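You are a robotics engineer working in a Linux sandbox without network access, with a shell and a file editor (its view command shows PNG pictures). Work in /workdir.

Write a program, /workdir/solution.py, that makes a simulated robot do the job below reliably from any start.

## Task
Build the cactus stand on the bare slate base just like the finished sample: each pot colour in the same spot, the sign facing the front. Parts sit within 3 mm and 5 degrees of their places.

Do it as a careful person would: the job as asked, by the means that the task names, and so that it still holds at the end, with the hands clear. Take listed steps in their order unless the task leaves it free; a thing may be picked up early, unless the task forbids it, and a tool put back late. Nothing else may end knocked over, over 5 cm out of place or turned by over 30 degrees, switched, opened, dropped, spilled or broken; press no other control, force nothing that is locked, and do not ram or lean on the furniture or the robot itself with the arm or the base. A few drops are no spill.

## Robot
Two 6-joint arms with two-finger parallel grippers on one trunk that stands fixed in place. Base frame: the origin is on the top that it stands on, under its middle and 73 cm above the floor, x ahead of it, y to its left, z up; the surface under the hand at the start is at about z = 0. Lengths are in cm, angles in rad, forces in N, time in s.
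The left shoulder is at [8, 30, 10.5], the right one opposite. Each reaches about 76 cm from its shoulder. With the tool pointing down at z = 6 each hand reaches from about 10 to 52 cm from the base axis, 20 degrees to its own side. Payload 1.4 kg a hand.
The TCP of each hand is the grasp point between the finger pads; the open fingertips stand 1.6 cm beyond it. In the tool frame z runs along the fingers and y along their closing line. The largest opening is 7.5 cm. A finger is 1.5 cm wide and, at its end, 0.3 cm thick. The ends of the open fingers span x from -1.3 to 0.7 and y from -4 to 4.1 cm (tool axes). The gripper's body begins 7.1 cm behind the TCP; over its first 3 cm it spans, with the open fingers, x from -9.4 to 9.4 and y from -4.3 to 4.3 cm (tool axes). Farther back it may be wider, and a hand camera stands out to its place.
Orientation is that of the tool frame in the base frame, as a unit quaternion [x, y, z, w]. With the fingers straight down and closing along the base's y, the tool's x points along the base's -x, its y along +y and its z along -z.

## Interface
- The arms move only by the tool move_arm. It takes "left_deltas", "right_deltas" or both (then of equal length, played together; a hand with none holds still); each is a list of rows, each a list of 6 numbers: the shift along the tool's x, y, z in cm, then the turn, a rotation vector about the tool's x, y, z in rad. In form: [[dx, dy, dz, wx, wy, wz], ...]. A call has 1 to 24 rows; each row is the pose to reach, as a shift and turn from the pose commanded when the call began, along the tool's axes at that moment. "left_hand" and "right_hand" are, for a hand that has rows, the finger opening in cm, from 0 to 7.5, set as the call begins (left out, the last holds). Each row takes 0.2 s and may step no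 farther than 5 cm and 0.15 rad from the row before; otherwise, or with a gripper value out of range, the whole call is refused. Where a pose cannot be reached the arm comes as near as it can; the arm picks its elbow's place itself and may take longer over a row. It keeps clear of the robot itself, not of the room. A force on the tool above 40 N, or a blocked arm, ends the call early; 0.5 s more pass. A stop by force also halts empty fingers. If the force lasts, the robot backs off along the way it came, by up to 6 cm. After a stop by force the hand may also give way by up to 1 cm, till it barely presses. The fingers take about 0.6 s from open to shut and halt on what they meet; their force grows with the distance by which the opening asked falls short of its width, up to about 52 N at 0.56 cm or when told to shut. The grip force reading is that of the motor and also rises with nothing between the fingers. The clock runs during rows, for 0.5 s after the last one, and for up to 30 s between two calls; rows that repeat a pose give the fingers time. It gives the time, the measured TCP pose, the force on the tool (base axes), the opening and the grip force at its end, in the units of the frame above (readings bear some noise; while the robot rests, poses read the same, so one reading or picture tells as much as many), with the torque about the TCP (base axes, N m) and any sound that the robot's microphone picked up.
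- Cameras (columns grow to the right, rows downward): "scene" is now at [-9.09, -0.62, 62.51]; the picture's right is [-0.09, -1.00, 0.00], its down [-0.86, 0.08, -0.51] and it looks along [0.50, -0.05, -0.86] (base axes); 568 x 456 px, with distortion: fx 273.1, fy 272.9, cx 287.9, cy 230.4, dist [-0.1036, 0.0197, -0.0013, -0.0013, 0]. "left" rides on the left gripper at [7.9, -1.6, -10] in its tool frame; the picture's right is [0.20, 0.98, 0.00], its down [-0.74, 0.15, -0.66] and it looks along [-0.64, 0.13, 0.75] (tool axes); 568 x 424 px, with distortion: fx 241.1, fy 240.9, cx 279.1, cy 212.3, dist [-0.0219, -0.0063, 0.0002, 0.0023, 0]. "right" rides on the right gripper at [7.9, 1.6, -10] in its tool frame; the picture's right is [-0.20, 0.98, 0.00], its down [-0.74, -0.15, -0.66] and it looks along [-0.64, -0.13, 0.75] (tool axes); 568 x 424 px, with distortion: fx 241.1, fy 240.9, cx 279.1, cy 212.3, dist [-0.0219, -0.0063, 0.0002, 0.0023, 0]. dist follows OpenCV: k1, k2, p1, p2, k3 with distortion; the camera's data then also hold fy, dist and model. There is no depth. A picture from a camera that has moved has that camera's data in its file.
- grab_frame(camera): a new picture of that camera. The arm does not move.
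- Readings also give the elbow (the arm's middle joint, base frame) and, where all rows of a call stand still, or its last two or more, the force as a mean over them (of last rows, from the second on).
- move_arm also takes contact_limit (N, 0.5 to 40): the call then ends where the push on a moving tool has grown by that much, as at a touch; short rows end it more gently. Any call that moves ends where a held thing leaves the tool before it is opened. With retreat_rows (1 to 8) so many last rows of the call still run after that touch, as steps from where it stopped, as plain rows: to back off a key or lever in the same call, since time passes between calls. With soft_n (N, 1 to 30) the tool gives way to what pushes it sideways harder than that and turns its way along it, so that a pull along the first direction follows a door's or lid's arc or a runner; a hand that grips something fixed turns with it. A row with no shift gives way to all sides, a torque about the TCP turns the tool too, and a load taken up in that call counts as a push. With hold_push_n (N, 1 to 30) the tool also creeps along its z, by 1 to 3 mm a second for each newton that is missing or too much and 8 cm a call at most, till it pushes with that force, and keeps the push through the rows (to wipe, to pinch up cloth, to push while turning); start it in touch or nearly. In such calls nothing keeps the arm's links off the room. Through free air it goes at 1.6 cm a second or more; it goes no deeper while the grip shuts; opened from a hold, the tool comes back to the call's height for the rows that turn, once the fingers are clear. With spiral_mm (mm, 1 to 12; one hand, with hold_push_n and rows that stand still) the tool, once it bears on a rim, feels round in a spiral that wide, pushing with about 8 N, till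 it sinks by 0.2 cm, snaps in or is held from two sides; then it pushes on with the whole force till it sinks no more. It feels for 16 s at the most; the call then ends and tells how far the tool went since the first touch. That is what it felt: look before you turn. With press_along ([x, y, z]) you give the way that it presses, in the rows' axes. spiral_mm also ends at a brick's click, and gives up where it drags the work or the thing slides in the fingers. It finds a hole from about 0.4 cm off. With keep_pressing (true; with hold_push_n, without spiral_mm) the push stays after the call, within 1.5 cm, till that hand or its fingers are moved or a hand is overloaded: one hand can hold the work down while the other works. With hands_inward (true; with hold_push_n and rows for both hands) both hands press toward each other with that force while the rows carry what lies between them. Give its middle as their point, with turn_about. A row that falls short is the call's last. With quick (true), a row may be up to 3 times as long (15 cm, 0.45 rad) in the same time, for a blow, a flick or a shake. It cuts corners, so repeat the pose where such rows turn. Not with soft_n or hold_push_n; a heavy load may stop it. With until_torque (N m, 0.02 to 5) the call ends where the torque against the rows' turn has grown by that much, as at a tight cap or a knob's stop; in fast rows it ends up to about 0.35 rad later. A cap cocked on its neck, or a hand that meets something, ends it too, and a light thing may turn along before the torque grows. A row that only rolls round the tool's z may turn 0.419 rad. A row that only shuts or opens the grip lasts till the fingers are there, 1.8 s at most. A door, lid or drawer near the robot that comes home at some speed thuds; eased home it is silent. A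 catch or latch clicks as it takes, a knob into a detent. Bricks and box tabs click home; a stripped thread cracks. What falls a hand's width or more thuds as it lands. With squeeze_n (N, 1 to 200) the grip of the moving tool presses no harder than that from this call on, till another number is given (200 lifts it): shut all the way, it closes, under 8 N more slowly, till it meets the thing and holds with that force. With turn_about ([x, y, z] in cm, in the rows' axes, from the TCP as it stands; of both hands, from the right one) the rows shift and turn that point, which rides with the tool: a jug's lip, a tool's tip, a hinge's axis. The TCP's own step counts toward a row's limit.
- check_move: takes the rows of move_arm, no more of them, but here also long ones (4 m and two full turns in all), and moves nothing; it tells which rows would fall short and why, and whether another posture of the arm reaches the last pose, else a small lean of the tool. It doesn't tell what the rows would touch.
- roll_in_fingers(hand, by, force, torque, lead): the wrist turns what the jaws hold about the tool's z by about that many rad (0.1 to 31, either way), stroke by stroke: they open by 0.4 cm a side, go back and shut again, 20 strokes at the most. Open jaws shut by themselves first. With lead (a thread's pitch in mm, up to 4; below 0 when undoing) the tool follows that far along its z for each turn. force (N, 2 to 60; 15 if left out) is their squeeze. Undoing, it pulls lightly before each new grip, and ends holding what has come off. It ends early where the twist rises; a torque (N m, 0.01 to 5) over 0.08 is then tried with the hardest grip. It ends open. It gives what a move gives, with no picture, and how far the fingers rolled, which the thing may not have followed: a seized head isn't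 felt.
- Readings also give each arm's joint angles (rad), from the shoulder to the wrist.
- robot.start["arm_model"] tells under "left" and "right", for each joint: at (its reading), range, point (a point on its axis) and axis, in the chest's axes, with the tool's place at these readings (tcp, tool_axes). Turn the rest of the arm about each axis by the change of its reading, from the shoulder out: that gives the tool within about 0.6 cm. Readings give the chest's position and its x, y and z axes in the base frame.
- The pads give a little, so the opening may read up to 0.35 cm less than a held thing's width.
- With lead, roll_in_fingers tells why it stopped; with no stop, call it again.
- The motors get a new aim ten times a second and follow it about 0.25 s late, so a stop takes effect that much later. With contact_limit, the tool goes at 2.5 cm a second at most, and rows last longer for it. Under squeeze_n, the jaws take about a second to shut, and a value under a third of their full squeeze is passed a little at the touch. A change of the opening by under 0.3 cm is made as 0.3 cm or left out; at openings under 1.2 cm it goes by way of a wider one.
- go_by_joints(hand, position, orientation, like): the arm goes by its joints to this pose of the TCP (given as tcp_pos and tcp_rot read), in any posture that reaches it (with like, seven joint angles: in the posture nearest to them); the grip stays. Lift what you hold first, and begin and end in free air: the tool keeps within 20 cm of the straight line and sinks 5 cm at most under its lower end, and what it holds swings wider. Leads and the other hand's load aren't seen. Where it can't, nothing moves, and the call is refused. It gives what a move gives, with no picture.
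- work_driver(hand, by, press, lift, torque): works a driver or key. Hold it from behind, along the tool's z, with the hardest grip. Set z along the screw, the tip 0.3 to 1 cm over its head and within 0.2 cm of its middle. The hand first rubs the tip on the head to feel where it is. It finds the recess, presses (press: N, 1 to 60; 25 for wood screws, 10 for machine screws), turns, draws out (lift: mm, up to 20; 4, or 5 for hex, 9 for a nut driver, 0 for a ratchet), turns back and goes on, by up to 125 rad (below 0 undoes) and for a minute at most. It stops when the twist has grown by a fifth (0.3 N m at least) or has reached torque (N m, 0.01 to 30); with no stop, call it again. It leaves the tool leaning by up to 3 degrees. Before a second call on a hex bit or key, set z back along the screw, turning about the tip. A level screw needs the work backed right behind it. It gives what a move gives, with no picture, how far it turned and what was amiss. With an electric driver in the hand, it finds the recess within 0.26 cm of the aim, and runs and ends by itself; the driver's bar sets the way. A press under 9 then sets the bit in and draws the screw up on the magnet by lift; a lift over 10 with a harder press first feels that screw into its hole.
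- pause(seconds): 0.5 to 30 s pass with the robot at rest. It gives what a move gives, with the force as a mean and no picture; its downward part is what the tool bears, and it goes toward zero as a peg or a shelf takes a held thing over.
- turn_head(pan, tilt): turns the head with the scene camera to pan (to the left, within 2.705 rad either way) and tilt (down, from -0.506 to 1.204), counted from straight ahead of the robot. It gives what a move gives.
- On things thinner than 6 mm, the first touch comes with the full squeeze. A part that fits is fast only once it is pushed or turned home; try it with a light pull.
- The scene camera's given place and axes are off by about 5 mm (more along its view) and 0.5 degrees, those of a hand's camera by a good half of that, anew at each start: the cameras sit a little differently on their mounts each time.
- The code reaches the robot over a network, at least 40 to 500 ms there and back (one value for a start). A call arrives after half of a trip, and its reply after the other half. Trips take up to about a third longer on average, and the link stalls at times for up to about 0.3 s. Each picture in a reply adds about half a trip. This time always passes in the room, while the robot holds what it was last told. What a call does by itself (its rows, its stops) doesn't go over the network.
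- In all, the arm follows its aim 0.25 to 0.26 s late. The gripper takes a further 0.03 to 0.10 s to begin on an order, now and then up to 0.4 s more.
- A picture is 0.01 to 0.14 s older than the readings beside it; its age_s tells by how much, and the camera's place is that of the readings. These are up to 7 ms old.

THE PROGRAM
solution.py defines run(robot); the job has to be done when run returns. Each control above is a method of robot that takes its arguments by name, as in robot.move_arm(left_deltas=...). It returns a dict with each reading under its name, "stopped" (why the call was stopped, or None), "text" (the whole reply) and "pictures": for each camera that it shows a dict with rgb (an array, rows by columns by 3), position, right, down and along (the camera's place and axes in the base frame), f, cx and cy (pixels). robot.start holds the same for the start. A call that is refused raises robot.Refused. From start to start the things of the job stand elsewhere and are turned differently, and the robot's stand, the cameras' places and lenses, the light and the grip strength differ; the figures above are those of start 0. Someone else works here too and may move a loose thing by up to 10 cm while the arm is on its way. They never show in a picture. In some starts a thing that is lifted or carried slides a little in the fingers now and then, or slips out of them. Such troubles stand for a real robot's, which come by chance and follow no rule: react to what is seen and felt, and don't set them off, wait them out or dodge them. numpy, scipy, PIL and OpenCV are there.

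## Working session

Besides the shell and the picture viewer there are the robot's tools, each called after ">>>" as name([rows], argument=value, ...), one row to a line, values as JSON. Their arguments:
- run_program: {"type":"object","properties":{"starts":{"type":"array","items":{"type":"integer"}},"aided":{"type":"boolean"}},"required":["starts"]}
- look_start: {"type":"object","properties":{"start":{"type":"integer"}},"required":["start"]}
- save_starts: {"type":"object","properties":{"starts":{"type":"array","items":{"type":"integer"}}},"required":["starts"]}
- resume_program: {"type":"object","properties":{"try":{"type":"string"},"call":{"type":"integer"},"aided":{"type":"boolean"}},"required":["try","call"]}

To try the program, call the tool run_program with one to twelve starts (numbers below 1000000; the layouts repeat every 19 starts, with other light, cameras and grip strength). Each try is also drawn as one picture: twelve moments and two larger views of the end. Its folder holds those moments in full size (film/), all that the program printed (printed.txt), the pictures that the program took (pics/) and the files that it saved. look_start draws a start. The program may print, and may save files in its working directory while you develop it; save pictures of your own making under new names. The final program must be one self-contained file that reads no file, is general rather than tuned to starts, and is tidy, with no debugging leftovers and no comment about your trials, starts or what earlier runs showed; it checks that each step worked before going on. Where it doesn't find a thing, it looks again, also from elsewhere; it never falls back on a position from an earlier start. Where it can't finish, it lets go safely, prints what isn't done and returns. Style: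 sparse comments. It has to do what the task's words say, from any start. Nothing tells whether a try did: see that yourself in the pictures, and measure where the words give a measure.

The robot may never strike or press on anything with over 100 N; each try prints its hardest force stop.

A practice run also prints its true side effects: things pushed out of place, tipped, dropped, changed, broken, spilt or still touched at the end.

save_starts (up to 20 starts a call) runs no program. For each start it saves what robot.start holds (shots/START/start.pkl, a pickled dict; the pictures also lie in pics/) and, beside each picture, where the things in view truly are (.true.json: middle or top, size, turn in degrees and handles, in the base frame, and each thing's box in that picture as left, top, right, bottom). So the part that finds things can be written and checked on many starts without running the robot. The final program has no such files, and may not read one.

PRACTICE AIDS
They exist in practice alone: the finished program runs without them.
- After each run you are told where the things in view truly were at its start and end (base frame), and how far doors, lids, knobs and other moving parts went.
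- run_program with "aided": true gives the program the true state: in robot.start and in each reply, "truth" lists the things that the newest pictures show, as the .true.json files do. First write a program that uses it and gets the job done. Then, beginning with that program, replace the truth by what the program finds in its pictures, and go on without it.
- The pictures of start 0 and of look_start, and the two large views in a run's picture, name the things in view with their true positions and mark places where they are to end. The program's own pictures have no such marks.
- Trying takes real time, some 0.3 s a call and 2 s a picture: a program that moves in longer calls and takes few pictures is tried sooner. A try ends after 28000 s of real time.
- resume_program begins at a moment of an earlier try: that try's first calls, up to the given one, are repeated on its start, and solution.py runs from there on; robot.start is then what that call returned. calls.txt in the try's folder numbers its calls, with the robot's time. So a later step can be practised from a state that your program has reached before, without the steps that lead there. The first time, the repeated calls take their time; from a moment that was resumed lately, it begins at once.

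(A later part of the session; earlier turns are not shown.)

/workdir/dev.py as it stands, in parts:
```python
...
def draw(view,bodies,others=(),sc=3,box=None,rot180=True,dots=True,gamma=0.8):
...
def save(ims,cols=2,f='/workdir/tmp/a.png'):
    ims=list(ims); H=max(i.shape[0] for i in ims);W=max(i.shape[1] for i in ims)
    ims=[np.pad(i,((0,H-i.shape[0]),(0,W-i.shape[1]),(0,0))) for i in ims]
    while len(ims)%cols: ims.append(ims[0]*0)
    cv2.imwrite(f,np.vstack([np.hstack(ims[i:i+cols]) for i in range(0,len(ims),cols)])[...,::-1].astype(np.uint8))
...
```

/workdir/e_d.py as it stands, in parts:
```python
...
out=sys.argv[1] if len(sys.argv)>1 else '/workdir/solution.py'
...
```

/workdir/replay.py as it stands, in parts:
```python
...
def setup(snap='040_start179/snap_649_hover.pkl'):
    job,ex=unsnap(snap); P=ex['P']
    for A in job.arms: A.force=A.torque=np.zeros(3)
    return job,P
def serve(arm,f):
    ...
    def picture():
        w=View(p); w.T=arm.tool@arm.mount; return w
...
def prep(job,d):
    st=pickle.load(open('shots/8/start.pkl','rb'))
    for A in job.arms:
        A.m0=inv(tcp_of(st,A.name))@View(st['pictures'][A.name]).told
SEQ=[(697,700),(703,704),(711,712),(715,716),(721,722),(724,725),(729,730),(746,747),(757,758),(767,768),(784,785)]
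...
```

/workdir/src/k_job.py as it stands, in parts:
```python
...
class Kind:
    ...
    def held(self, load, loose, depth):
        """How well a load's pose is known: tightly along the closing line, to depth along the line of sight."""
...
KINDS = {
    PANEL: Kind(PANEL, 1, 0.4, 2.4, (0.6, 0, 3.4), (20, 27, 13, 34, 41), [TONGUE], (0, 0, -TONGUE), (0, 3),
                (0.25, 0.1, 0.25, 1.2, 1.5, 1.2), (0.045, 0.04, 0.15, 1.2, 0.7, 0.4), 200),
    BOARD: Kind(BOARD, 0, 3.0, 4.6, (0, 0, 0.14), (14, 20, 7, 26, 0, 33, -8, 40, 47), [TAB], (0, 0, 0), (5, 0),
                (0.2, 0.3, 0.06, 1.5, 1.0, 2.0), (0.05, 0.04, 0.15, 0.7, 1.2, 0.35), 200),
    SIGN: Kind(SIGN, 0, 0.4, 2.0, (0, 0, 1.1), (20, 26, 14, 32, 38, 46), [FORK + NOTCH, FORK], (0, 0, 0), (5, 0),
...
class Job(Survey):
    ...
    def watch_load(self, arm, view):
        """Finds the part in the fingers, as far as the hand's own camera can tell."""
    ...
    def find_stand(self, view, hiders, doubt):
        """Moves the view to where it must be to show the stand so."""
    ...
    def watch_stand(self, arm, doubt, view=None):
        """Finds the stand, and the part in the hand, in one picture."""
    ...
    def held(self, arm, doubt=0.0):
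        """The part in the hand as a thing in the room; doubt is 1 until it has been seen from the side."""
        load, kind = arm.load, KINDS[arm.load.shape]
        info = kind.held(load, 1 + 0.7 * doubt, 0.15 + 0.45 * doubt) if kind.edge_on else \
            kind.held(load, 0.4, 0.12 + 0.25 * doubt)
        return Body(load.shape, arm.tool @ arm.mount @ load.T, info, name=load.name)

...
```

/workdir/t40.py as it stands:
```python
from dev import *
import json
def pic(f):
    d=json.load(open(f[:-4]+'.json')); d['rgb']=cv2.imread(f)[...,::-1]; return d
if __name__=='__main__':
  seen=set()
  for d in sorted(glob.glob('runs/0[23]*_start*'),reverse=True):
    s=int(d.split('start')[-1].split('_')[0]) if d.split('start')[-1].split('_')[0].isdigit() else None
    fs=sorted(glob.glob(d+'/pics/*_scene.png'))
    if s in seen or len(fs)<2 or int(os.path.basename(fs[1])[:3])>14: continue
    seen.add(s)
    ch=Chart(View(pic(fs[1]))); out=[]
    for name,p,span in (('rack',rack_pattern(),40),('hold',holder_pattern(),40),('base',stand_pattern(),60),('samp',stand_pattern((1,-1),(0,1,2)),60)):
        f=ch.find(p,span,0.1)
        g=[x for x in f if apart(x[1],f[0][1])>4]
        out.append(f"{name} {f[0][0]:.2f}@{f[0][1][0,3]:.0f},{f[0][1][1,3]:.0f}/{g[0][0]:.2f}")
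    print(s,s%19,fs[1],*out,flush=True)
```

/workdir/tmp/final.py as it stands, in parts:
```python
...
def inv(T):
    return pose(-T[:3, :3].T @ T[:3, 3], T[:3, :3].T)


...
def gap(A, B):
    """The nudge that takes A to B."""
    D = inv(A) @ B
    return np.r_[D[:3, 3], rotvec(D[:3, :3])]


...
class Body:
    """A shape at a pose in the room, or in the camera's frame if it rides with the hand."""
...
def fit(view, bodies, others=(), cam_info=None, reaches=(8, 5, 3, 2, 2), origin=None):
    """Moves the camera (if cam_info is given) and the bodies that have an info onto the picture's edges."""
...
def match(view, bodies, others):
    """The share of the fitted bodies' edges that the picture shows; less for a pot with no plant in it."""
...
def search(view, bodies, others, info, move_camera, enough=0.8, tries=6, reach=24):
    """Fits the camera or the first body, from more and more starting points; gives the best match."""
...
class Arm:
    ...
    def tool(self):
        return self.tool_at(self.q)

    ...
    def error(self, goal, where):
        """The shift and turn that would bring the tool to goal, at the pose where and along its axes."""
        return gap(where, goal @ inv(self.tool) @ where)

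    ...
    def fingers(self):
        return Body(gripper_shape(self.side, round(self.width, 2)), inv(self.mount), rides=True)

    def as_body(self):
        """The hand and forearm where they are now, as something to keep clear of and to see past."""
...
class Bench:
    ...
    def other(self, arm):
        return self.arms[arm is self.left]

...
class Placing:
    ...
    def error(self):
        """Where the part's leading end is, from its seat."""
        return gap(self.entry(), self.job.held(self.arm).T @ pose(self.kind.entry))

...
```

```bash
cd /workdir && cat src/c_vision.py; cat replay.py
```

```text
# ---------------------------------------------------------------- fitting shapes to pictures

LIGHT, WARMTH, GREENNESS, REDNESS = (0.3, 0.4, 0.3), (1, 0, -1), (-0.5, 1, -0.5), (1, -1, 0)
MINT, STRAW = (-0.8, 1, -0.2), (0.15, 1, -0.8)


class View:
    def __init__(self, pic):
        self.rgb = np.ascontiguousarray(pic["rgb"][..., :3]).astype(np.float32)
        self.h, self.w = self.rgb.shape[:2]
        self.f = np.array([pic["f"], pic.get("fy", pic["f"])], float)
        self.c = np.array([pic["cx"], pic["cy"]], float)
        self.dist = np.array(pic.get("dist", np.zeros(5)), float)
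        self.told = pose(pic["position"], frame(pic["right"], pic["down"], pic["along"]))
        self.T = self.told.copy()

    def pixels(self, Q):
        """Pixels of points in the camera's frame; far off the picture if they are behind it."""
        z = np.maximum(Q[..., 2], 1e-3)
        x, y = Q[..., 0] / z, Q[..., 1] / z
        k1, k2, p1, p2, k3 = self.dist
        r = np.minimum(x * x + y * y, 3.0)
        g = 1 + r * (k1 + r * (k2 + r * k3))
        u = x * g + 2 * p1 * x * y + p2 * (r + 2 * x * x)
        v = y * g + 2 * p2 * x * y + p1 * (r + 2 * y * y)
        uv = np.stack([u, v], -1) * self.f + self.c
        return np.where((Q[..., 2:] > 0.5) & (r[..., None] < 3.0), uv, -1e4)

    def project(self, P):
        return self.pixels(apply(inv(self.T), P))

    def inside(self, uv, edge=3):
        return (uv[..., 0] > edge) & (uv[..., 0] < self.w - 1 - edge) & \
               (uv[..., 1] > edge) & (uv[..., 1] < self.h - 1 - edge)

    def sample(self, uv, image=None):
        image = self.rgb if image is None else image
        m = np.asarray(uv, np.float32).reshape(-1, 2)
        n = len(m)
        m = np.pad(m, ((0, -n % 512 or 512), (0, 0))).reshape(-1, 512, 2)
        out = cv2.remap(image, m, None, cv2.INTER_LINEAR, borderMode=cv2.BORDER_REPLICATE)
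        return out.reshape((-1,) + image.shape[2:])[:n].reshape(np.shape(uv)[:-1] + image.shape[2:])


class Body:
    """A shape at a pose in the room, or in the camera's frame if it rides with the hand."""

    def __init__(self, shape, T, info=None, rides=False, name=""):
        self.shape, self.T, self.info, self.rides, self.name = shape, T, info, rides, name
        self.seen = self.shown = self.missed = 0
        self.tint, self.studied = None, False

    def in_camera(self, view):
        return self.T if self.rides else inv(view.T) @ self.T

    def in_room(self, view):
        return view.T @ self.T if self.rides else self.T


def hidden(view, Q, bodies, own=None, margin=0.1):
    """Which of the points Q (camera's frame) lie behind one of the bodies."""
    out = np.zeros(len(Q), bool)
    for b in bodies:
        if not len(b.shape.planes) or not len(Q):
            continue
        M = inv(b.in_camera(view))
        grow = -0.02 if b is own else margin + b.shape.halo
        d = apply(M, Q) - M[:3, 3]
        length = np.linalg.norm(d, axis=1)
        to = b.shape.centre - M[:3, 3]
        near = np.linalg.norm(np.cross(d, to), axis=1) < (b.shape.radius + 2 * abs(grow)) * length
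        idx = np.flatnonzero(near & ~out)
        if not len(idx):
            continue
        N, off = b.shape.planes[..., :3], b.shape.planes[..., 3]
        start = N @ M[:3, 3] + off - grow
        slope = np.einsum("spk,nk->nsp", N, d[idx])
        slope = np.where(np.abs(slope) < 1e-9, 1e-9, slope)
        t = -start / slope
        enter = np.where(slope < 0, t, 0).max(2)
        leave = np.where(slope > 0, t, 9).min(2)
        stop = 1 - (0.03 if b is own else 2.5 * grow) / length[idx]
        out[idx] = ((enter < leave) & (enter < stop[:, None])).any(1)
    return out


def outline(view, body, bodies, margin=0.1):
    """The body's edge points that the view shows: places, tangents, outward ways and kinds."""
    C = body.in_camera(view)
    eye = inv(C)[:3, 3]
    P, D, N1, N2, kind = body.shape.points(eye)
    look = unit(eye - P)
    f1, f2 = (N1 * look).sum(1), (N2 * look).sum(1)
    front, both = np.maximum(f1, f2) > 0.04, np.minimum(f1, f2) > 0.03
    keep = np.select([kind == SOLID, kind == LIMB], [front, front & (np.minimum(f1, f2) < -0.02)], f1 > 0.15)
    first = ((f1 >= f2) | ((kind != SOLID) & (kind != LIMB)))[:, None]
    face, out = np.where(first, N1, N2), np.where(first, N2, N1)
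    out = unit(out - (out * face).sum(1)[:, None] * face)
    kind = np.where((kind == SOLID) & both, CREASE, np.where(kind == RIM, SOLID, kind))
    depth = np.linalg.norm(eye - P, axis=1)
    Q = apply(C, P)
    uv = view.pixels(Q)
    along = (view.pixels(Q + 0.01 * D @ C[:3, :3].T) - uv) / 0.01
    keep &= view.inside(uv) & (np.linalg.norm(along, axis=1) > 0.25 * view.f[0] / depth)
    idx = np.flatnonzero(keep)
    idx = idx[~hidden(view, Q[idx], bodies, body, margin)]
    P, Q, uv, along = P[idx], Q[idx], uv[idx], along[idx]
    size = np.linalg.norm(along, axis=1) * body.shape.step
    t = unit(along)
    n = np.c_[t[:, 1], -t[:, 0]]
    away = view.pixels(Q + 0.01 * out[idx] @ C[:3, :3].T) - uv
    n *= np.where((away * n).sum(1) < 0, -1, 1)[:, None]
    return dict(P=P, uv=uv, t=t, n=n, kind=kind[idx], size=size)


def own_colour(view, body, e):
    """The body's colour as this camera shows it, as a unit vector."""
    m = unit(body.shape.colour)
    k = e["kind"] <= DARK
    c = view.sample(e["uv"][k] - 2.5 * e["n"][k])
    c = unit(c[c.sum(1) > 90])
    for width in (0.13, 0.08, 0.06):
        near = c[np.linalg.norm(c - m, axis=1) < width]
        if len(near) >= 8:
            m = unit(np.median(near, 0))
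    return m


def edge_strength(view, body, e, reach):
    """How much each place across each edge point looks like that edge."""
    s = np.arange(-reach - 3, reach + 3.01, 0.5)
    uv = e["uv"][:, None] + s[None, :, None] * e["n"][:, None]
    side = e["t"][:, None] * np.clip(e["size"] / 3, 0.5, 1.5)[:, None, None]
    I = (view.sample(uv) + view.sample(uv + side) + view.sample(uv - side)) / 3
    G = ndimage.gaussian_filter1d(I, 1.6, axis=1, order=1) * 2
    I = ndimage.gaussian_filter1d(I, 1.6, axis=1)
    m = own_colour(view, body, e)
    off = I - (I @ m)[..., None] * m
    angle = np.linalg.norm(off, axis=2) / (np.linalg.norm(I, axis=2) + 15)
    inner, outer = np.roll(angle, 4, 1), np.roll(angle, -4, 1)
    mine = 1 / (1 + (inner / 0.09) ** 4)
    rise = (G * unit(np.roll(off, -5, 1) - np.roll(off, 5, 1))).sum(2)
    bright = G @ m
    shade = 0.5 * np.abs(bright) * mine / (1 + (outer / 0.12) ** 4)
    kind, middle = e["kind"][:, None], len(s) // 2
    e["blank"] = (e["kind"] <= CREASE) & (np.maximum(inner, outer)[:, middle] < 0.08) | (e["kind"] == FAINT)
    S = np.select(
        [kind == SOLID, kind == CREASE, kind == DARK, kind == WARM],
        [np.maximum(2.5 * rise * mine * np.clip((outer - inner) / 0.04, 0, 1), 0.6 * shade),
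         shade,
         -bright * mine,
         1.5 * (G @ np.array([0.7, 0.0, -0.7]))],
        np.linalg.norm(G, axis=2))
    S = np.where(view.inside(uv, 1), np.maximum(S, 0), 0)
    return s[6:-6], S[:, 6:-6]


def edge_offsets(s, S, width):
    peak = (S[:, 1:-1] >= S[:, :-2]) & (S[:, 1:-1] > S[:, 2:])
    score = np.where(peak, np.minimum(S[:, 1:-1], 25 + 0.2 * S[:, 1:-1]), 0) * np.exp(-0.5 * (s[1:-1] / width) ** 2)
    k = score.argmax(1) + 1
    i = np.arange(len(S))
    a, b, c = S[i, k - 1], S[i, k], S[i, k + 1]
    frac = 0.5 * (a - c) / np.minimum(a - 2 * b + c, -1e-6)
    return s[k] + 0.5 * np.clip(frac, -0.5, 0.5), np.where(score.max(1) > 0, b, 0)


def edge_slopes(view, body, e):
    """Pixels that each edge point moves outward per nudge of the body and of the camera."""
    C = body.in_camera(view)
    Q = apply(C, e["P"])
    g = np.stack([((view.pixels(Q + 0.001 * a) - e["uv"]) * e["n"]).sum(1) for a in np.eye(3)], 1) / 0.001
    gb = g @ C[:3, :3]
    return np.c_[gb, np.cross(e["P"], gb)], -np.c_[g, np.cross(Q, g)]


def fit(view, bodies, others=(), cam_info=None, reaches=(8, 5, 3, 2, 2), origin=None):
    """Moves the camera (if cam_info is given) and the bodies that have an info onto the picture's edges."""
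    everything = list(bodies) + list(others)
    free = [b for b in bodies if b.info is not None]
    n = 6 * len(free) + 6
    means = [view.T.copy()] + [b.T.copy() for b in free]
    if origin is not None:
        means[int(cam_info is None)] = origin
    prior = np.zeros((n, n))
    for k, info in enumerate([np.eye(6) * 1e12 if cam_info is None else cam_info] + [b.info for b in free]):
        prior[6 * k:6 * k + 6, 6 * k:6 * k + 6] = info
    H = prior
    for reach in reaches:
        rows, offs, weights, owners = [], [], [], []
        for b in bodies:
            e = outline(view, b, everything, 0.06 + 0.02 * reach)
            b.shown, b.seen, b.edges = len(e["P"]), 0, e
            if not b.shown:
                continue
            d, strength = edge_offsets(*edge_strength(view, b, e, reach), 0.6 * reach + 0.3)
            Jb, Jc = edge_slopes(view, b, e)
            J = np.zeros((len(d), n))
            if not b.rides:
                J[:, :6] = Jc
            if b in free:
                k = 6 + 6 * free.index(b)
                J[:, k:k + 6] = Jb
            w = np.where(strength > 2.5, strength ** 2 / (strength ** 2 + 64), 0) * np.minimum(e["size"] / 3, 1.5)
            e["d"], e["w"] = d, w * np.where(np.isin(e["kind"], (CREASE, FAINT)), 0.5, 1)
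            rows.append(J), offs.append(d), weights.append(e["w"]), owners.append(b)
        if not rows:
            break
        J, d, w = np.vstack(rows), np.concatenate(offs), np.concatenate(weights)
        back = np.concatenate([gap(T, M) for T, M in zip([view.T] + [b.T for b in free], means)])
        x = np.zeros(n)
        for scale in np.array([1, 0.7, 0.5, 0.35, 0.3, 0.25, 0.25]) * reach:
            W = w / (1 + ((d - J @ x) / scale) ** 2) ** 2 / (0.3 * reach) ** 2
            H = prior + J.T @ (J * W[:, None])
            x = np.linalg.solve(H, J.T @ (W * d) + prior @ back)
        view.T = nudge(view.T, x[:6])
        for k, b in enumerate(free):
            b.T = nudge(b.T, x[6 * k + 6:6 * k + 12])
        for b, Jb in zip(owners, rows):
            e = b.edges
            e["d"] = e["d"] - Jb @ x
            e["good"] = (np.abs(e["d"]) < 0.9) & (e["w"] > 0)
            b.seen = int(e["good"].sum())
            b.shown = len(Jb) - int(0.6 * (e["blank"] & ~e["good"]).sum())
    cov = np.linalg.inv(H)
    view.cov = cov[:6, :6]
    for k, b in enumerate(free):
        b.cov = cov[6 * k + 6:6 * k + 12, 6 * k + 6:6 * k + 12]


def seek(view, bodies, others, info, move_camera, reach=24, rounds=2):
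    """Coarse search for the camera's pose, or the first body's, within what info allows."""
    rng = np.random.default_rng(0)
    everything = list(bodies) + list(others)
    start = (view.T if move_camera else bodies[0].T).copy()
    for _ in range(rounds):
        Js, Ss = [], []
        for b in bodies:
            e = outline(view, b, everything, 0.25)
            if len(e["P"]):
                S = edge_strength(view, b, e, reach)[1]
                Js.append(edge_slopes(view, b, e)[1 if move_camera else 0])
                Ss.append(S / (S + 10) * np.minimum(e["size"] / 3, 1.5)[:, None])
        if not Js:
            return
        J, S = np.vstack(Js), np.vstack(Ss)
        pick = rng.permutation(len(J))[:300]
        J, S = J[pick], S[pick]
        back = gap(view.T if move_camera else bodies[0].T, start)
        mean, cov = np.zeros(6), np.linalg.inv(info)
        for blur in np.geomspace(reach / 5, 0.8, 7):
            B = np.pad(ndimage.gaussian_filter1d(S, 2 * blur, axis=1) * (1 + blur / 1.5), ((0, 0), (1, 1)))
            X = rng.multivariate_normal(mean, cov, 1200, method="cholesky")
            k = np.clip(np.round((X @ J.T + reach) * 2).astype(int) + 1, 0, B.shape[1] - 1)
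            score = B[np.arange(len(J)), k].sum(1) - 0.5 * np.einsum("ni,ij,nj->n", X - back, info, X - back)
            best = X[np.argsort(-score)[:30]]
            mean = best[:10].mean(0)
            cov = 1.5 * np.cov(best.T) + 0.05 * cov
        if move_camera:
            view.T = nudge(view.T, mean)
        else:
            bodies[0].T = nudge(bodies[0].T, mean)
        reach = max(8, reach // 2)


def planted(view, pot):
    """How much greener a pot's middle is than its soil."""
    def redness(P):
        return np.median(np.log(view.sample(view.project(apply(pot.in_room(view), P))) + 12) @ REDNESS)

    eye = inv(pot.in_camera(view))[:3, 3]
    near = np.arctan2(eye[1], eye[0]) + np.linspace(-1.2, 1.2, 7)
    soil = np.c_[0.72 * np.cos(near), 0.72 * np.sin(near), np.full(7, POT_TOP - 0.1)]
    return redness(soil) - redness(circle(0, 0, 2.3, 0.15, 6))


def match(view, bodies, others):
    """The share of the fitted bodies' edges that the picture shows; less for a pot with no plant in it."""
    first = bodies[0]
    score = sum(b.seen for b in bodies) / max(sum(b.shown for b in bodies), 30)
    if first.shape is POT and not hidden(view, apply(first.in_camera(view), [2.3 * EZ]), others)[0]:
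        score -= 0.3 - np.clip(planted(view, first), 0, 0.3)
    return score


def search(view, bodies, others, info, move_camera, enough=0.8, tries=6, reach=24):
    """Fits the camera or the first body, from more and more starting points; gives the best match."""
    rng = np.random.default_rng(1)
    holder = view if move_camera else bodies[0]
    start, found = holder.T.copy(), []
    if not move_camera:
        holder.info = info
    for k in range(tries + 1):
        holder.T = nudge(start, rng.multivariate_normal(np.zeros(6), np.linalg.inv(info)) * (k > 1))
        if k:
            seek(view, bodies, others, info, move_camera, reach, 2 + (reach > 30))
        fit(view, bodies, others, info if move_camera else None, origin=start)
        score, moved = match(view, bodies, others), gap(start, holder.T)
        found.append((score - 0.005 * moved @ info @ moved, score, holder.T))
        if found[-1][0] >= enough:
            break
    _, score, holder.T = max(found, key=lambda f: f[0])
    if holder.T is not found[-1][2]:
        fit(view, bodies, others, info if move_camera else None, (2, 2), start)
    if not move_camera:
        holder.info = None
    return score
from t40 import *
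import io
OUT=sys.stdout
def setup(snap='040_start179/snap_649_hover.pkl'):
    job,ex=unsnap(snap); P=ex['P']
    for A in job.arms: A.force=A.torque=np.zeros(3)
    return job,P
def serve(arm,f):
    p=pic(f); v=View(p); nominal=inv(arm.told)@arm.lens.told if not hasattr(arm,'m0') else arm.m0
    T=v.told@inv(arm.m0); q=arm.motor.copy()
    for _ in range(30):
        C,J=arm.jacobian(q); q=q+np.linalg.lstsq(J,arm.miss(C,T),rcond=None)[0].clip(-.3,.3)
    arm.motor=q
    def picture():
        w=View(p); w.T=arm.tool@arm.mount; return w
    arm.picture=picture
def prep(job,d):
    st=pickle.load(open('shots/8/start.pkl','rb'))
    for A in job.arms:
        A.m0=inv(tcp_of(st,A.name))@View(st['pictures'][A.name]).told
SEQ=[(697,700),(703,704),(711,712),(715,716),(721,722),(724,725),(729,730),(746,747),(757,758),(767,768),(784,785)]
if __name__=='__main__':
    job,P=setup(); d='runs/039_start179/pics/'; prep(job,d); arm=P.arm; H=job.other(arm)
    arm.load.T=arm.taken[1].copy()
    serve(arm,d+'694_right.png'); job.watch_load(arm,arm.picture())
    for k,(r,l) in enumerate(SEQ):
        print('---',r); serve(arm,d+f'{r}_right.png'); serve(H,d+f'{l}_left.png')
        job.watch_stand(arm,1.0 if k==0 else 0.1); ok=job.watch_aside(arm,1.0 if k==0 else doubt); doubt=0.0 if ok else 1.0
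        print('error',P.error()*[1,1,1,57,57,57],'tool z',arm.tool[2,3].round(2),'base',job.base.T[:3,3])
    pickle.dump(LOG,open('tmp/log.pkl','wb'))
```

```bash
cd /workdir && cat src/b_shapes.py; cat dev.py; cat t50.py
```

```text
# ---------------------------------------------------------------- the kit and the gripper

SOLID, CREASE, DARK, WARM, PLAIN, RIM, LIMB, FAINT = range(8)


class Shape:
    """Edges to look for, and convex solids that hide what lies behind them."""

    def __init__(self, colour, step=0.2, halo=0.0):
        self.colour, self.step, self.halo = np.array(colour, float), step, halo
        self.lines, self.solids = [], []

    def line(self, a, b, n1, n2, kind=SOLID, trim=0.08):
        self.lines.append((np.array(a, float), np.array(b, float), unit(n1), unit(n2), kind, trim))

    def box(self, x, y, z):
        self.solids.append(np.array(list(itertools.product(x, y, z)), float))

    def loop(self, corners, normal, kind, inward=False, trim=0.08):
        """The border of a face whose corners run anticlockwise about its normal."""
        for a, b in zip(corners, np.roll(corners, -1, 0)):
            self.line(a, b, normal, np.cross(b - a, normal) * (-1 if inward else 1), kind, trim)

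    def prism(self, corners, depth):
        """The edges of a face swept along depth; its corners run anticlockwise about depth."""
        corners, depth = np.array(corners, float), np.array(depth, float)
        self.loop(corners + depth, unit(depth), SOLID)
        self.loop(corners[::-1], -unit(depth), SOLID)
        for a, b, c in zip(np.roll(corners, 1, 0), corners, np.roll(corners, -1, 0)):
            if np.cross(b - a, c - b) @ depth > 0:
                self.line(b, b + depth, np.cross(b - a, depth), np.cross(c - b, depth))

    def finish(self):
        rows = []
        for a, b, n1, n2, kind, trim in self.lines:
            length = np.linalg.norm(b - a)
            count = max(1, int(round((length - 2 * trim) / self.step)))
            for t in (trim + (np.arange(count) + 0.5) / count * (length - 2 * trim)) / length:
                rows.append(np.r_[a + t * (b - a), (b - a) / length, n1, n2, kind])
        self.rows = np.array(rows).reshape(-1, 13)
        faces = [np.unique(ConvexHull(s).equations.round(5), axis=0) for s in self.solids]
        most = max([len(f) for f in faces], default=0)
        self.planes = np.array([np.vstack([f] + [f[:1]] * (most - len(f))) for f in faces])
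        self.corners = np.vstack(self.solids) if self.solids else np.zeros((1, 3))
        self.centre = (self.corners.min(0) + self.corners.max(0)) / 2
        self.radius = np.linalg.norm(self.corners - self.centre, axis=1).max()
        self.blocks = np.array([np.r_[s.min(0), s.max(0), 0] for s in self.solids])
        return self

    def skin(self, step):
        """Points along the edges of its solids."""
        out = []
        for s in self.solids:
            for face in ConvexHull(s).simplices:
                for a, b in itertools.combinations(s[face], 2):
                    out.append(np.linspace(a, b, 2 + int(np.linalg.norm(b - a) / step)))
        out = np.vstack(out)
        return out[np.unique(np.round(out / step * 1.5), axis=0, return_index=True)[1]]

    def points(self, eye):
        r = self.rows
        return r[:, :3], r[:, 3:6], r[:, 6:9], r[:, 9:12], r[:, 12].astype(int)


def rectangle(x, y, z):
    return np.array([(x[0], y[0], z), (x[1], y[0], z), (x[1], y[1], z), (x[0], y[1], z)], float)


def circle(x, y, z, r, n=20):
    a = np.arange(n) * 2 * np.pi / n
    return np.c_[x + r * np.cos(a), y + r * np.sin(a), np.full(n, z)]


@functools.lru_cache(64)
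def gripper_shape(side, opening):
    """The fingers at this opening and the body behind them, in the tool's frame."""
    S = Shape((1, 1, 1), halo=0.06)
    for s in (1, -1):
        def at(x, y, z):
            return np.array([x, s * (opening / 2 + y), z])

        def pad(x, z):
            return at(x, 0.047 * (1.6 - z) - 0.02, z)

        near = [pad(0.55, 1.6), pad(0.52, -5)]
        far = [pad(-0.54, 1.6), pad(-2.2, 0), pad(-4.74, -3)]
        back = [at(0.55, 0.27, 1.6), at(0.55, 0.75, -1.08), at(0.52, 2.41, -5)]
        face = (0, -s, -0.047)
        S.line(*near, face, EX, LIMB, 0.15)
        S.line(near[0], far[0], face, EZ, LIMB, 0.15)
        S.line(near[0], back[0], EX, EZ, LIMB, 0.05)
        for a, b in zip(far, far[1:]):
            S.line(a, b, face, np.cross(b - a, EY) * np.sign(np.cross(b - a, EY)[2]), LIMB, 0.15)
        for a, b in zip(back, back[1:]):
            S.line(a, b, EX, np.cross(b - a, EX) * np.sign(s * np.cross(b - a, EX)[1]), LIMB, 0.15)
        waist = [pad(0.55, -1.08), pad(-3.15, -1.08), back[1], at(-3.15, 0.75, -1.08)]
        S.solids.append(np.array([near[0], far[0], far[1], back[0], at(-0.54, 0.27, 1.6)] + waist))
        S.solids.append(np.array(waist + [far[2], back[2], at(-6.5, 2.41, -5), pad(-6.5, -5), pad(0.55, -6.3),
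                                          at(0.55, 2.5, -6.3), pad(-8, -6.8), at(-8, 2.5, -6.8)]))
    S.box((-9, 1.2), (-4.6, 4.6), (-12, -7.25))
    S.box((-9, 1.1), sorted(side * (np.array([3.6, -2.5]) - opening / 2)), (-7.6, -6.45))
    S.box((-9, -0.8), sorted(side * (np.array([0.0, 2.6]) + opening / 2)), (-7.8, -6.0))
    return S.finish()


def block_shape(x, y, z):
    S = Shape((1, 1, 1))
    S.box(x, y, z)
    return S.finish()


# A stand's frame: x to its back, y to its left, z up from the table.
WOOD, SLATE, GREEN = (178, 152, 104), (135, 142, 152), (92, 150, 122)
BASE_TOP, SLOT_X, SLOT_Y, TONGUE = 1.6, 0.6, 5.8, 0.82
STEP_X, STEP_Z, TAB = (-3.93, -0.73, 2.47), (2.0, 4.4, 6.8), 0.85
POST_X, POST_Z, FORK, NOTCH = 4.8, 12.68, 1.15, 1.0
BOARD_TOP, POCKET_Y, POCKET = 0.8, 2.4, 0.5
POT_TOP, POT_BAND, PLANT_TOP = 1.98, 1.33, 4.6
RACK_TOP, RACK_Y, HOLDER_FLOOR = 1.35, 2.5, 0.3


def base_shape():
    S = Shape(SLATE, 0.25)
    S.prism(rectangle((-6.3, 6.3), (-7.5, 7.5), 0), BASE_TOP * EZ)
    S.lines = [line for line in S.lines if max(line[0][2], line[1][2]) > 1]
    S.box((-6.3, 6.3), (-7.5, 7.5), (0, BASE_TOP))
    for y in (SLOT_Y, -SLOT_Y):
        S.loop(rectangle((SLOT_X - 3.51, SLOT_X + 3.51), (y - 0.21, y + 0.21), BASE_TOP), EZ, DARK, True)
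    S.loop(rectangle((-6.07, -5.27), (-3.5, 3.5), BASE_TOP), EZ, WARM, True)
    return S.finish()


def panel_shape():
    S = Shape(WOOD)
    border = []
    for x, z in zip(STEP_X, STEP_Z):
        front, top = round(x - 1.57, 2), z + TAB
        border += [(front, z), (x - 0.6, z), (x - 0.6, top - 0.1), (x - 0.5, top), (x + 0.5, top),
                   (x + 0.6, top - 0.1), (x + 0.6, z), (front + 3.2, z)]
        S.box((front, 5.5), (-0.2, 0.2), (0, z))
        S.box((x - 0.6, x + 0.6), (-0.2, 0.2), (z, top))
    floor = POST_Z - FORK
    border += [(4.1, POST_Z), (POST_X - 0.25, POST_Z), (POST_X - 0.25, floor), (POST_X + 0.25, floor),
               (POST_X + 0.25, POST_Z), (5.5, POST_Z), (5.5, 0), (3.5, 0), (3.5, -TONGUE),
               (-3.5, -TONGUE), (-3.5, 0), (-5.5, 0)]
    S.box((4.1, 5.5), (-0.2, 0.2), (0, floor))
    S.box((4.1, POST_X - 0.25), (-0.2, 0.2), (floor, POST_Z))
    S.box((POST_X + 0.25, 5.5), (-0.2, 0.2), (floor, POST_Z))
    S.box((-3.5, 3.5), (-0.2, 0.2), (-TONGUE, 0))
    S.prism([(x, -0.2, z) for x, z in border], 0.4 * EY)
    S.lines = [line for line in S.lines if max(line[0][2], line[1][2]) > -0.1]
    return S.finish()


def board_shape():
    S = Shape(GREEN)
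    S.prism(rectangle((-1.5, 1.5), (-6.8, 6.8), 0.3), (BOARD_TOP - 0.3) * EZ)
    S.box((-1.5, 1.5), (-6.8, 6.8), (0, BOARD_TOP))
    for s in (1, -1):
        S.loop(rectangle((-0.62, 0.62), (s * SLOT_Y - 0.22, s * SLOT_Y + 0.22), BOARD_TOP), EZ, DARK, True)
        S.loop(circle(0, s * POCKET_Y, BOARD_TOP, 0.82, 24), EZ, RIM, True, 0)
    return S.finish()


def sign_shape():
    S = Shape(WOOD)
    border = [(-6.8, 0)]
    for y in (-SLOT_Y, SLOT_Y):
        border += [(y - 0.22, 0), (y - 0.22, NOTCH), (y + 0.22, NOTCH), (y + 0.22, 0)]
    S.prism([(-0.2, y, z) for y, z in border + [(6.8, 0), (6.8, 2.8), (-6.8, 2.8)]], 0.4 * EX)
    for y in (5, -5):
        S.line((-0.2, y, 0.2), (-0.2, y, 2.6), -EX, y * EY, WARM)
    S.box((-0.2, 0.2), (-6.8, 6.8), (NOTCH, 2.8))
    S.box((-0.2, 0.2), (-5.58, 5.58), (0, NOTCH))
    S.box((-0.2, 0.2), (6.02, 6.8), (0, NOTCH))
    S.box((-0.2, 0.2), (-6.8, -6.02), (0, NOTCH))
    return S.finish()


class PotShape(Shape):
    """A round pot: its outline depends on where it is seen from."""
    WALLS = ((0, 0.68, POT_BAND, 0.88), (POT_BAND, 1.0, POT_TOP, 1.02))

    def __init__(self):
        super().__init__((1, 1, 1), 0.12)
        self.solids = [np.vstack([circle(0, 0, z0, r0 - 0.02, 12), circle(0, 0, z1, r1 - 0.02, 12)])
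                       for z0, r0, z1, r1 in self.WALLS]
        self.solids.append(np.vstack([circle(0, 0, POT_TOP, 0.55, 8), circle(0, 0, PLANT_TOP, 0.55, 8)]))
        self.finish()
        self.blocks = np.array([[0, 0, 0.9, 0, 0, PLANT_TOP - 0.8, 1.0]])

    def points(self, eye):
        facing, rows = np.arctan2(eye[1], eye[0]), []
        for r, z, half, faint in ((0.68, 0, 1.25, 0), (1.0, POT_BAND, 1.4, 1.1), (1.02, POT_TOP, 2.4, 1.5),
                                  (0.885, POT_TOP, 2.1, 3)):
            for a in np.linspace(-half, half, int(2 * half * r / self.step)):
                n = np.array([np.cos(facing + a), np.sin(facing + a), 0])
                rows.append((r * n + z * EZ, np.cross(EZ, n), n, FAINT if abs(a) < faint else PLAIN))
        for z0, r0, z1, r1 in self.WALLS:
            k = (r1 - r0) / (z1 - z0)
            half = np.arccos(np.clip((r0 + k * (eye[2] - z0)) / np.hypot(*eye[:2]), -1, 1))
            for a, z in itertools.product((facing - half, facing + half), np.arange(z0 + 0.1, z1 - 0.05, self.step)):
                n = np.array([np.cos(a), np.sin(a), 0])
                rows.append(((r0 + k * (z - z0)) * n + z * EZ, unit(k * n + EZ), n, PLAIN))
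        P, along, out, kind = map(np.array, zip(*rows))
        return P, along, unit(eye - P), out, kind


def sample_shape():
    S = Shape(GREEN)
    S.box((-6.3, 6.3), (-7.5, 7.5), (0, BASE_TOP))
    for x, z in zip(np.array(STEP_X) + SLOT_X, np.array(STEP_Z) + BASE_TOP):
        S.prism(rectangle((x - 1.5, x + 1.5), (-6.8, 6.8), z + 0.3), (BOARD_TOP - 0.3) * EZ)
        S.box((x - 1.5, 6.1), (-6.8, 6.8), (0, z + BOARD_TOP))
        for y in (POCKET_Y, -POCKET_Y):
            S.box((x - 1, x + 1), (y - 1, y + 1), (z, z + BOARD_TOP - POCKET + PLANT_TOP))
    S.box((4.7, 6.1), (-6.8, 6.8), (0, 15))
    return S.finish()


def neighbours_shape():
    """The other kits, the cards and the window sill that stand round the rack, in its frame."""
    S = Shape((1, 1, 1))
    for box in (((-8.7, 3.7), (12.3, 24.7), (0, 0.8)), ((-22.5, -12.5), (14, 24), (0, 3)),
                ((-20, -15), (16.5, 21.5), (0, 6.4)), ((-23, 5), (27, 46), (0, 5)), ((-24, 8), (46, 76), (0, 15.5)),
                ((-23.5, -9.5), (-54.5, -45.5), (0, 1.8)), ((4, 25), (-100, -63), (0, 30)),
                ((22, 40), (-70, 70), (0, 30)), ((8.7, 11.7), (-20.5, -9.5), (0, 4.2))):
        S.box(*box)
    return S.finish()


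SAMPLE, NEIGHBOURS, POSTER = sample_shape(), neighbours_shape(), block_shape((0, 16), (0, 60), (-2, 31))
RACK, HOLDER = block_shape((-4.6, 4.6), (-4.6, 4.6), (0, RACK_TOP)), block_shape((-1.2, 1.2), (-7.8, 7.8), (0, 0.85))
BASE, PANEL, BOARD, SIGN, POT = base_shape(), panel_shape(), board_shape(), sign_shape(), PotShape()
import pickle,glob,sys,os,time
for f in sorted(glob.glob('/workdir/src/[a-z]_*.py')): exec(compile(open(f).read(),f,'exec'))
np.set_printoptions(precision=3,suppress=True,linewidth=200)
def draw(view,bodies,others=(),sc=3,box=None,rot180=True,dots=True,gamma=0.8):
    im=cv2.resize((255*(view.rgb/255)**gamma).astype(np.uint8),None,fx=sc,fy=sc,interpolation=cv2.INTER_CUBIC)
    allb=list(bodies)+list(others); pts=[]
    for b in bodies:
        e=outline(view,b,allb)
        if not len(e['P']): continue
        d,st=edge_offsets(*edge_strength(view,b,e,2),1.5); pts.append(e['uv'])
        for uv,dd,s in zip(e['uv'],d,st):
            c=(0,255,0) if (abs(dd)<0.9 and s>2.5) else (255,0,0)
            if dots: cv2.circle(im,tuple(np.round(((uv+.5)*sc-.5)*8).astype(int)),8,c,-1,cv2.LINE_AA,3)
    if box=='auto' and pts:
        p=np.vstack(pts); lo=np.maximum(p.min(0)-12,0); hi=p.max(0)+12; im=im[int(lo[1]*sc):int(hi[1]*sc),int(lo[0]*sc):int(hi[0]*sc)]
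    if rot180: im=im[::-1,::-1]
    if box is not None and box!='auto': im=im[int(box[1]*sc):int(box[3]*sc),int(box[0]*sc):int(box[2]*sc)]
    return np.ascontiguousarray(im)
def save(ims,cols=2,f='/workdir/tmp/a.png'):
    ims=list(ims); H=max(i.shape[0] for i in ims);W=max(i.shape[1] for i in ims)
    ims=[np.pad(i,((0,H-i.shape[0]),(0,W-i.shape[1]),(0,0))) for i in ims]
    while len(ims)%cols: ims.append(ims[0]*0)
    cv2.imwrite(f,np.vstack([np.hstack(ims[i:i+cols]) for i in range(0,len(ims),cols)])[...,::-1].astype(np.uint8))
def rectify(v,T,w,h,s,ex=(0,-1,0),ey=(-1,0,0)):
    u,vv=np.meshgrid((np.arange(int(w*s))+.5)/s-w/2,(np.arange(int(h*s))+.5)/s-h/2)
    P=apply(T,u[...,None]*np.array(ex)+vv[...,None]*np.array(ey)); m=v.project(P).astype(np.float32)
    return np.clip(cv2.remap(v.rgb,m,None,cv2.INTER_CUBIC),0,255).astype(np.uint8)
from scipy.optimize import least_squares
def refit(build,par,obs,names=None,iters=3,reach=3,fixed=(),prior=None,verbose=True):
    """build(par,item)->shape ; obs: list of dict(view,body,others,key(pose group),dof mask,item)"""
    keys=[k for k in par if k not in fixed]
    groups=list(dict.fromkeys(o['key'] for o in obs)); mask={o['key']:np.array(o.get('dof',[1]*6),bool) for o in obs}
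    for it in range(iters):
        data=[]
        for o in obs:
            b=o['body']; b.shape=build(par,o.get('item')); v=o['view']
            e=outline(v,b,[b]+list(o.get('others',())))
            if not len(e['P']): continue
            d,st=edge_offsets(*edge_strength(v,b,e,reach),0.6*reach+.3); ok=st>3
            w=(st**2/(st**2+64)*np.minimum(e['size']/3,1.5)*np.where(e['kind']==CREASE,.5,1))**.5
            data.append((o,e['ids'][ok],(e['uv']+d[:,None]*e['n'])[ok],e['n'][ok],w[ok],b.in_camera(v)))
        def res(x):
            p=dict(par); p.update(zip(keys,x)); cache={}; out=[]
            for o,ids,tg,n,w,C in data:
                k=o.get('item')
                if k not in cache:
                    sh=build(p,k,False); cache[k]=np.array([l[0] for l in sh.lines]),np.array([l[1] for l in sh.lines])
                A,B=cache[k]; i=ids[:,0].astype(int); P=A[i]+ids[:,1:]*(B[i]-A[i])
                g=len(keys)+6*groups.index(o['key'])
                out.append(((o['view'].pixels(apply(nudge(C,x[g:g+6]*mask[o['key']]),P))-tg)*n).sum(1)*w)
            out.append((x[:len(keys)]-[par[k] for k in keys])*3); out.append(x[len(keys):]*0.1)
            return np.concatenate(out)
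        x0=np.r_[[par[k] for k in keys],np.zeros(6*len(groups))]
        r=least_squares(res,x0,loss='cauchy',f_scale=0.5,max_nfev=12)
        par.update(zip(keys,r.x)); done=set()
        for o in obs:
            g=len(keys)+6*groups.index(o['key'])
            if id(o['body']) not in done: o['body'].T=nudge(o['body'].T,r.x[g:g+6]*mask[o['key']]); done.add(id(o['body']))
            o['body'].shape=build(par,o.get('item'))
    sd=np.sqrt(np.diag(np.linalg.inv(r.jac.T@r.jac)))*0.5
    if verbose: print('n',len(r.fun),'mad',np.median(np.abs(r.fun)).round(3),' '.join(f'{k}={par[k]:.3f}({s:.3f})' for k,s in zip(keys,sd)))
    return par
def tcp_of(r,h): return pose(r[h+'_tcp_pos'],Rotation.from_quat(r[h+'_tcp_rot']).as_matrix())
def mount(h):
    s=1 if h=='right' else -1
    return pose([7.9,1.64*s,-10.05],Rotation.from_matrix(np.array([[-.203*s,.979,0],[-.7395,-.153*s,-.656],[-.642,-.133*s,.755]]).T).as_matrix())
def view_of(rec):
    v=View.__new__(View); v.rgb=rec['rgb'].astype(np.float32); v.h,v.w=v.rgb.shape[:2]; v.f,v.c,v.dist,v.told,T=rec['cam']; v.T=T.copy(); return v
def load(n):
    f=sorted(glob.glob('/workdir/runs/%s*/log.pkl'%n)); return pickle.load(open(f[-1],'rb'))
def up(rec,s=1):
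    im=rec['rgb'][::-1,::-1] if rec['arm'] else rec['rgb']
    return cv2.resize(np.ascontiguousarray(im),None,fx=s,fy=s,interpolation=cv2.INTER_AREA if s<1 else cv2.INTER_CUBIC)
def shape_of(n):
    for k,s in (('base',BASE),('panel',PANEL),('board',BOARD),('sign',SIGN)):
        if n.startswith(k): return s
    return POT
def scene_of(rec):
    v=view_of(rec); G=Body(gripper_shape(1 if rec['arm']=='right' else -1,round(rec['width'],2)),inv(rec['mount']),rides=True)
    bs=[Body(shape_of(n),T.copy(),rides=r,name=n) for n,T,r,_,_ in rec['bodies']]
    if rec.get('load') and not any(b.rides for b in bs): bs.append(Body(shape_of(rec['load'][0]),rec['load'][1].copy(),rides=True,name=rec['load'][0]))
    return v,bs,G
def show(L,idx,sc=2,cols=2,box='auto',dots=True):
    ims=[]
    for i in idx:
        v,bs,G=scene_of(L[i]); im=draw(v,bs,[G],sc=sc,box=box,dots=dots); cv2.putText(im,str(i),(5,20),0,.7,(255,255,0),2); ims.append(im)
    save(ims,cols)
def show(L,idx,sc=2,cols=2,box='auto',dots=True):
    ims=[]
    for i in idx:
        v,bs,G=scene_of(L[i]); im=draw(v,bs,[G],sc=sc,box=box,dots=dots); cv2.putText(im,str(i),(5,20),0,.7,(255,255,0),2); ims.append(im)
    H=max(i.shape[0] for i in ims); rows=[np.hstack([np.pad(m,((0,H-m.shape[0]),(0,4),(0,0))) for m in ims[k:k+cols]]) for k in range(0,len(ims),cols)]
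    W=max(r.shape[1] for r in rows); im=np.vstack([np.pad(r,((0,0),(0,W-r.shape[1]),(0,0))) for r in rows]); s=min(1,1700/W,1400/im.shape[0])
    cv2.imwrite('/workdir/tmp/a.png',cv2.resize(im,None,fx=s,fy=s,interpolation=cv2.INTER_AREA)[...,::-1])
def unsnap(f):
    class U(pickle.Unpickler):
        def persistent_load(self,k): return None if k=='robot' else globals()[k]
    return U(open(sorted(glob.glob('/workdir/runs/'+f))[-1],'rb')).load()[1:]
from dev import *
def own_score(rec,T,slack=None):
    v,bs,G=scene_of(rec); b=bs[0]; b.T=T.copy()
    b.info=KINDS[b.shape].held(b,0.1,0.02)
    fit(v,[b],[G],None,(3,2)); return match(v,[b],[G])
rows=[]
for d in sorted(glob.glob('runs/03[78]*')+glob.glob('runs/040*')):
    L=pickle.load(open(d+'/log.pkl','rb')); last=None; first=True
    for i,r in enumerate(L):
        if r['tag']=='load': last=r
        if r['tag']=='grip': first=True
        if r['tag']=='aside':
            dd=np.array(r['kw']['d'])/[1,1,1,57,57,57]; T=last['bodies'][0][1]; name=last['bodies'][0][0].split()[0]
            big=np.linalg.norm(dd[:3])>0.17 or np.abs(dd[3:]).max()>1.5*DEG
            rows.append((d[5:],i,name,first,r['kw']['score'],dd,*((own_score(last,T),own_score(last,nudge(T,dd))) if big else (0,0)))); first=False
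pickle.dump(rows,open('tmp/aside.pkl','wb'))
for name in ('panel','pot','sign'):
  for first in (True,False):
    R=[r for r in rows if r[2]==name and r[3]==first]; n=np.array([np.linalg.norm(r[5][:3]) for r in R])
    print(name,first,len(R),'shift',np.percentile(n,[50,90,99,100]),'score',np.percentile([r[4] for r in R],[0,5,50]))
    for r in sorted(R,key=lambda r:-np.linalg.norm(r[5][:3]))[:9]: print('   ',r[0],r[1],f'{r[4]:.2f}',(r[5]*[1,1,1,57,57,57]).round(2),f'own {r[6]:.2f}->{r[7]:.2f}')
```

```bash
cd /workdir && cat > t51.py <<'E'
from replay import *
def own(arm,view,T):
    load=Body(arm.load.shape,inv(arm.tool@arm.mount)@T,rides=True); load.info=KINDS[load.shape].held(load,0.1,0.02)
    fit(view,[load],[arm.fingers()],None,(3,2)); return match(view,[load],[arm.fingers()])
job,P=setup(); d='runs/039_start179/pics/'; prep(job,d); arm=P.arm; H=job.other(arm)
arm.load.T=arm.taken[1].copy()
serve(arm,d+'694_right.png'); job.watch_load(arm,arm.picture()); ims=[]
for k,(r,l) in enumerate(SEQ[:7]):
    serve(arm,d+f'{r}_right.png'); serve(H,d+f'{l}_left.png'); ov=arm.picture()
    job.watch_stand(arm,1.0 if k==0 else 0.1,ov)
    part=job.held(arm,1.0 if k==0 else 0); view,hiders=H.picture(),[H.fingers(),arm.as_body()]
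    job.find_stand(view,hiders+[part],1.0); before,info=part.T,part.info; others=hiders+list(job.things.values()); out=[]
    for name in ('near','local','search'):
        part.T,part.info=before.copy(),info
        if name=='near': fit(view,[part],others,None,(2,2,2)); s=match(view,[part],others)
        else: s=search(view,[part],others,info,False,0.85,0 if name=='local' else 8 if k==0 else 3)
        o=own(arm,ov,part.T); out.append((s+o,part.T))
        print(k,name,f'{s:.2f} own {o:.2f}',gap(before,part.T)*[1,1,1,57,57,57],part.shown)
        if k in (2,3,4) and name!='local': ims.append(draw(view,[part],others,sc=4,box='auto'))
    T=max(out,key=lambda o:o[0])[1]; arm.load.T=inv(arm.tool@arm.mount)@T
    print('   error',P.error()*[1,1,1,57,57,57])
save(ims,2)
E
python t51.py
```

```text
0 near 0.74 own 0.79 [ 0.001  0.181 -0.025 -0.556 -0.     0.003] 160
0 local 0.80 own 0.83 [-0.     0.191 -0.12   0.037  0.002 -0.001] 172
0 search 0.84 own 0.85 [ 0.003  0.119 -0.251 -0.8   -0.005  0.04 ] 197
   error [ 0.103  0.058  3.223 -0.719  0.032 -0.309]
1 near 0.73 own 0.86 [ 0.003 -0.02   0.022  0.062 -0.002  0.061] 251
1 local 0.73 own 0.86 [ 0.003 -0.021  0.022  0.059 -0.002  0.06 ] 252
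1 search 0.73 own 0.86 [ 0.003 -0.021  0.022  0.058 -0.002  0.06 ] 252
   error [-0.148  0.145  2.324  0.239 -0.002  0.583]
2 near 0.77 own 0.87 [ 0.002 -0.059 -0.012 -0.11  -0.001  0.05 ] 248
2 local 0.78 own 0.88 [ 0.002 -0.059 -0.013 -0.113 -0.001  0.051] 248
2 search 0.78 own 0.87 [ 0.002 -0.058 -0.012 -0.108 -0.001  0.051] 248
   error [ 0.033 -0.131  2.368 -0.337 -0.643 -0.531]
3 near 0.74 own 0.87 [ 0.002  0.021  0.006  0.378 -0.001  0.038] 250
3 local 0.74 own 0.87 [ 0.002  0.022  0.007  0.395 -0.001  0.038] 251
3 search 0.74 own 0.87 [ 0.002  0.022  0.007  0.399 -0.001  0.037] 251
   error [-0.04   0.036  2.405  0.446 -0.39  -0.089]
4 near 0.73 own 0.88 [ 0.002 -0.019 -0.028  0.308 -0.001  0.027] 220
4 local 0.72 own 0.88 [ 0.002 -0.019 -0.028  0.309 -0.001  0.027] 219
4 search 0.82 own 0.64 [ 0.001 -0.014  0.474 -0.233  0.005 -0.001] 235
   error [-0.003 -0.05   1.4    0.694 -0.438 -0.188]
5 near 0.82 own 0.85 [-0.001 -0.003  0.007  0.156  0.003 -0.01 ] 196
5 local 0.90 own 0.87 [ 0.001  0.04  -0.069 -0.85  -0.007  0.019] 217
5 search 0.90 own 0.87 [ 0.001  0.04  -0.069 -0.85  -0.007  0.019] 217
   error [-0.014 -0.008  0.988 -0.476  0.01  -0.085]
6 near 0.87 own 0.85 [ 0.001 -0.013  0.148 -0.025 -0.003  0.02 ] 192
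6 local 0.85 own 0.85 [ 0.001 -0.052  0.201  0.265  0.002  0.008] 187
6 search 0.85 own 0.86 [ 0.001 -0.048  0.204  0.222  0.003  0.008] 188
   error [ 0.011 -0.016  0.564 -1.039  0.765  0.045]
```

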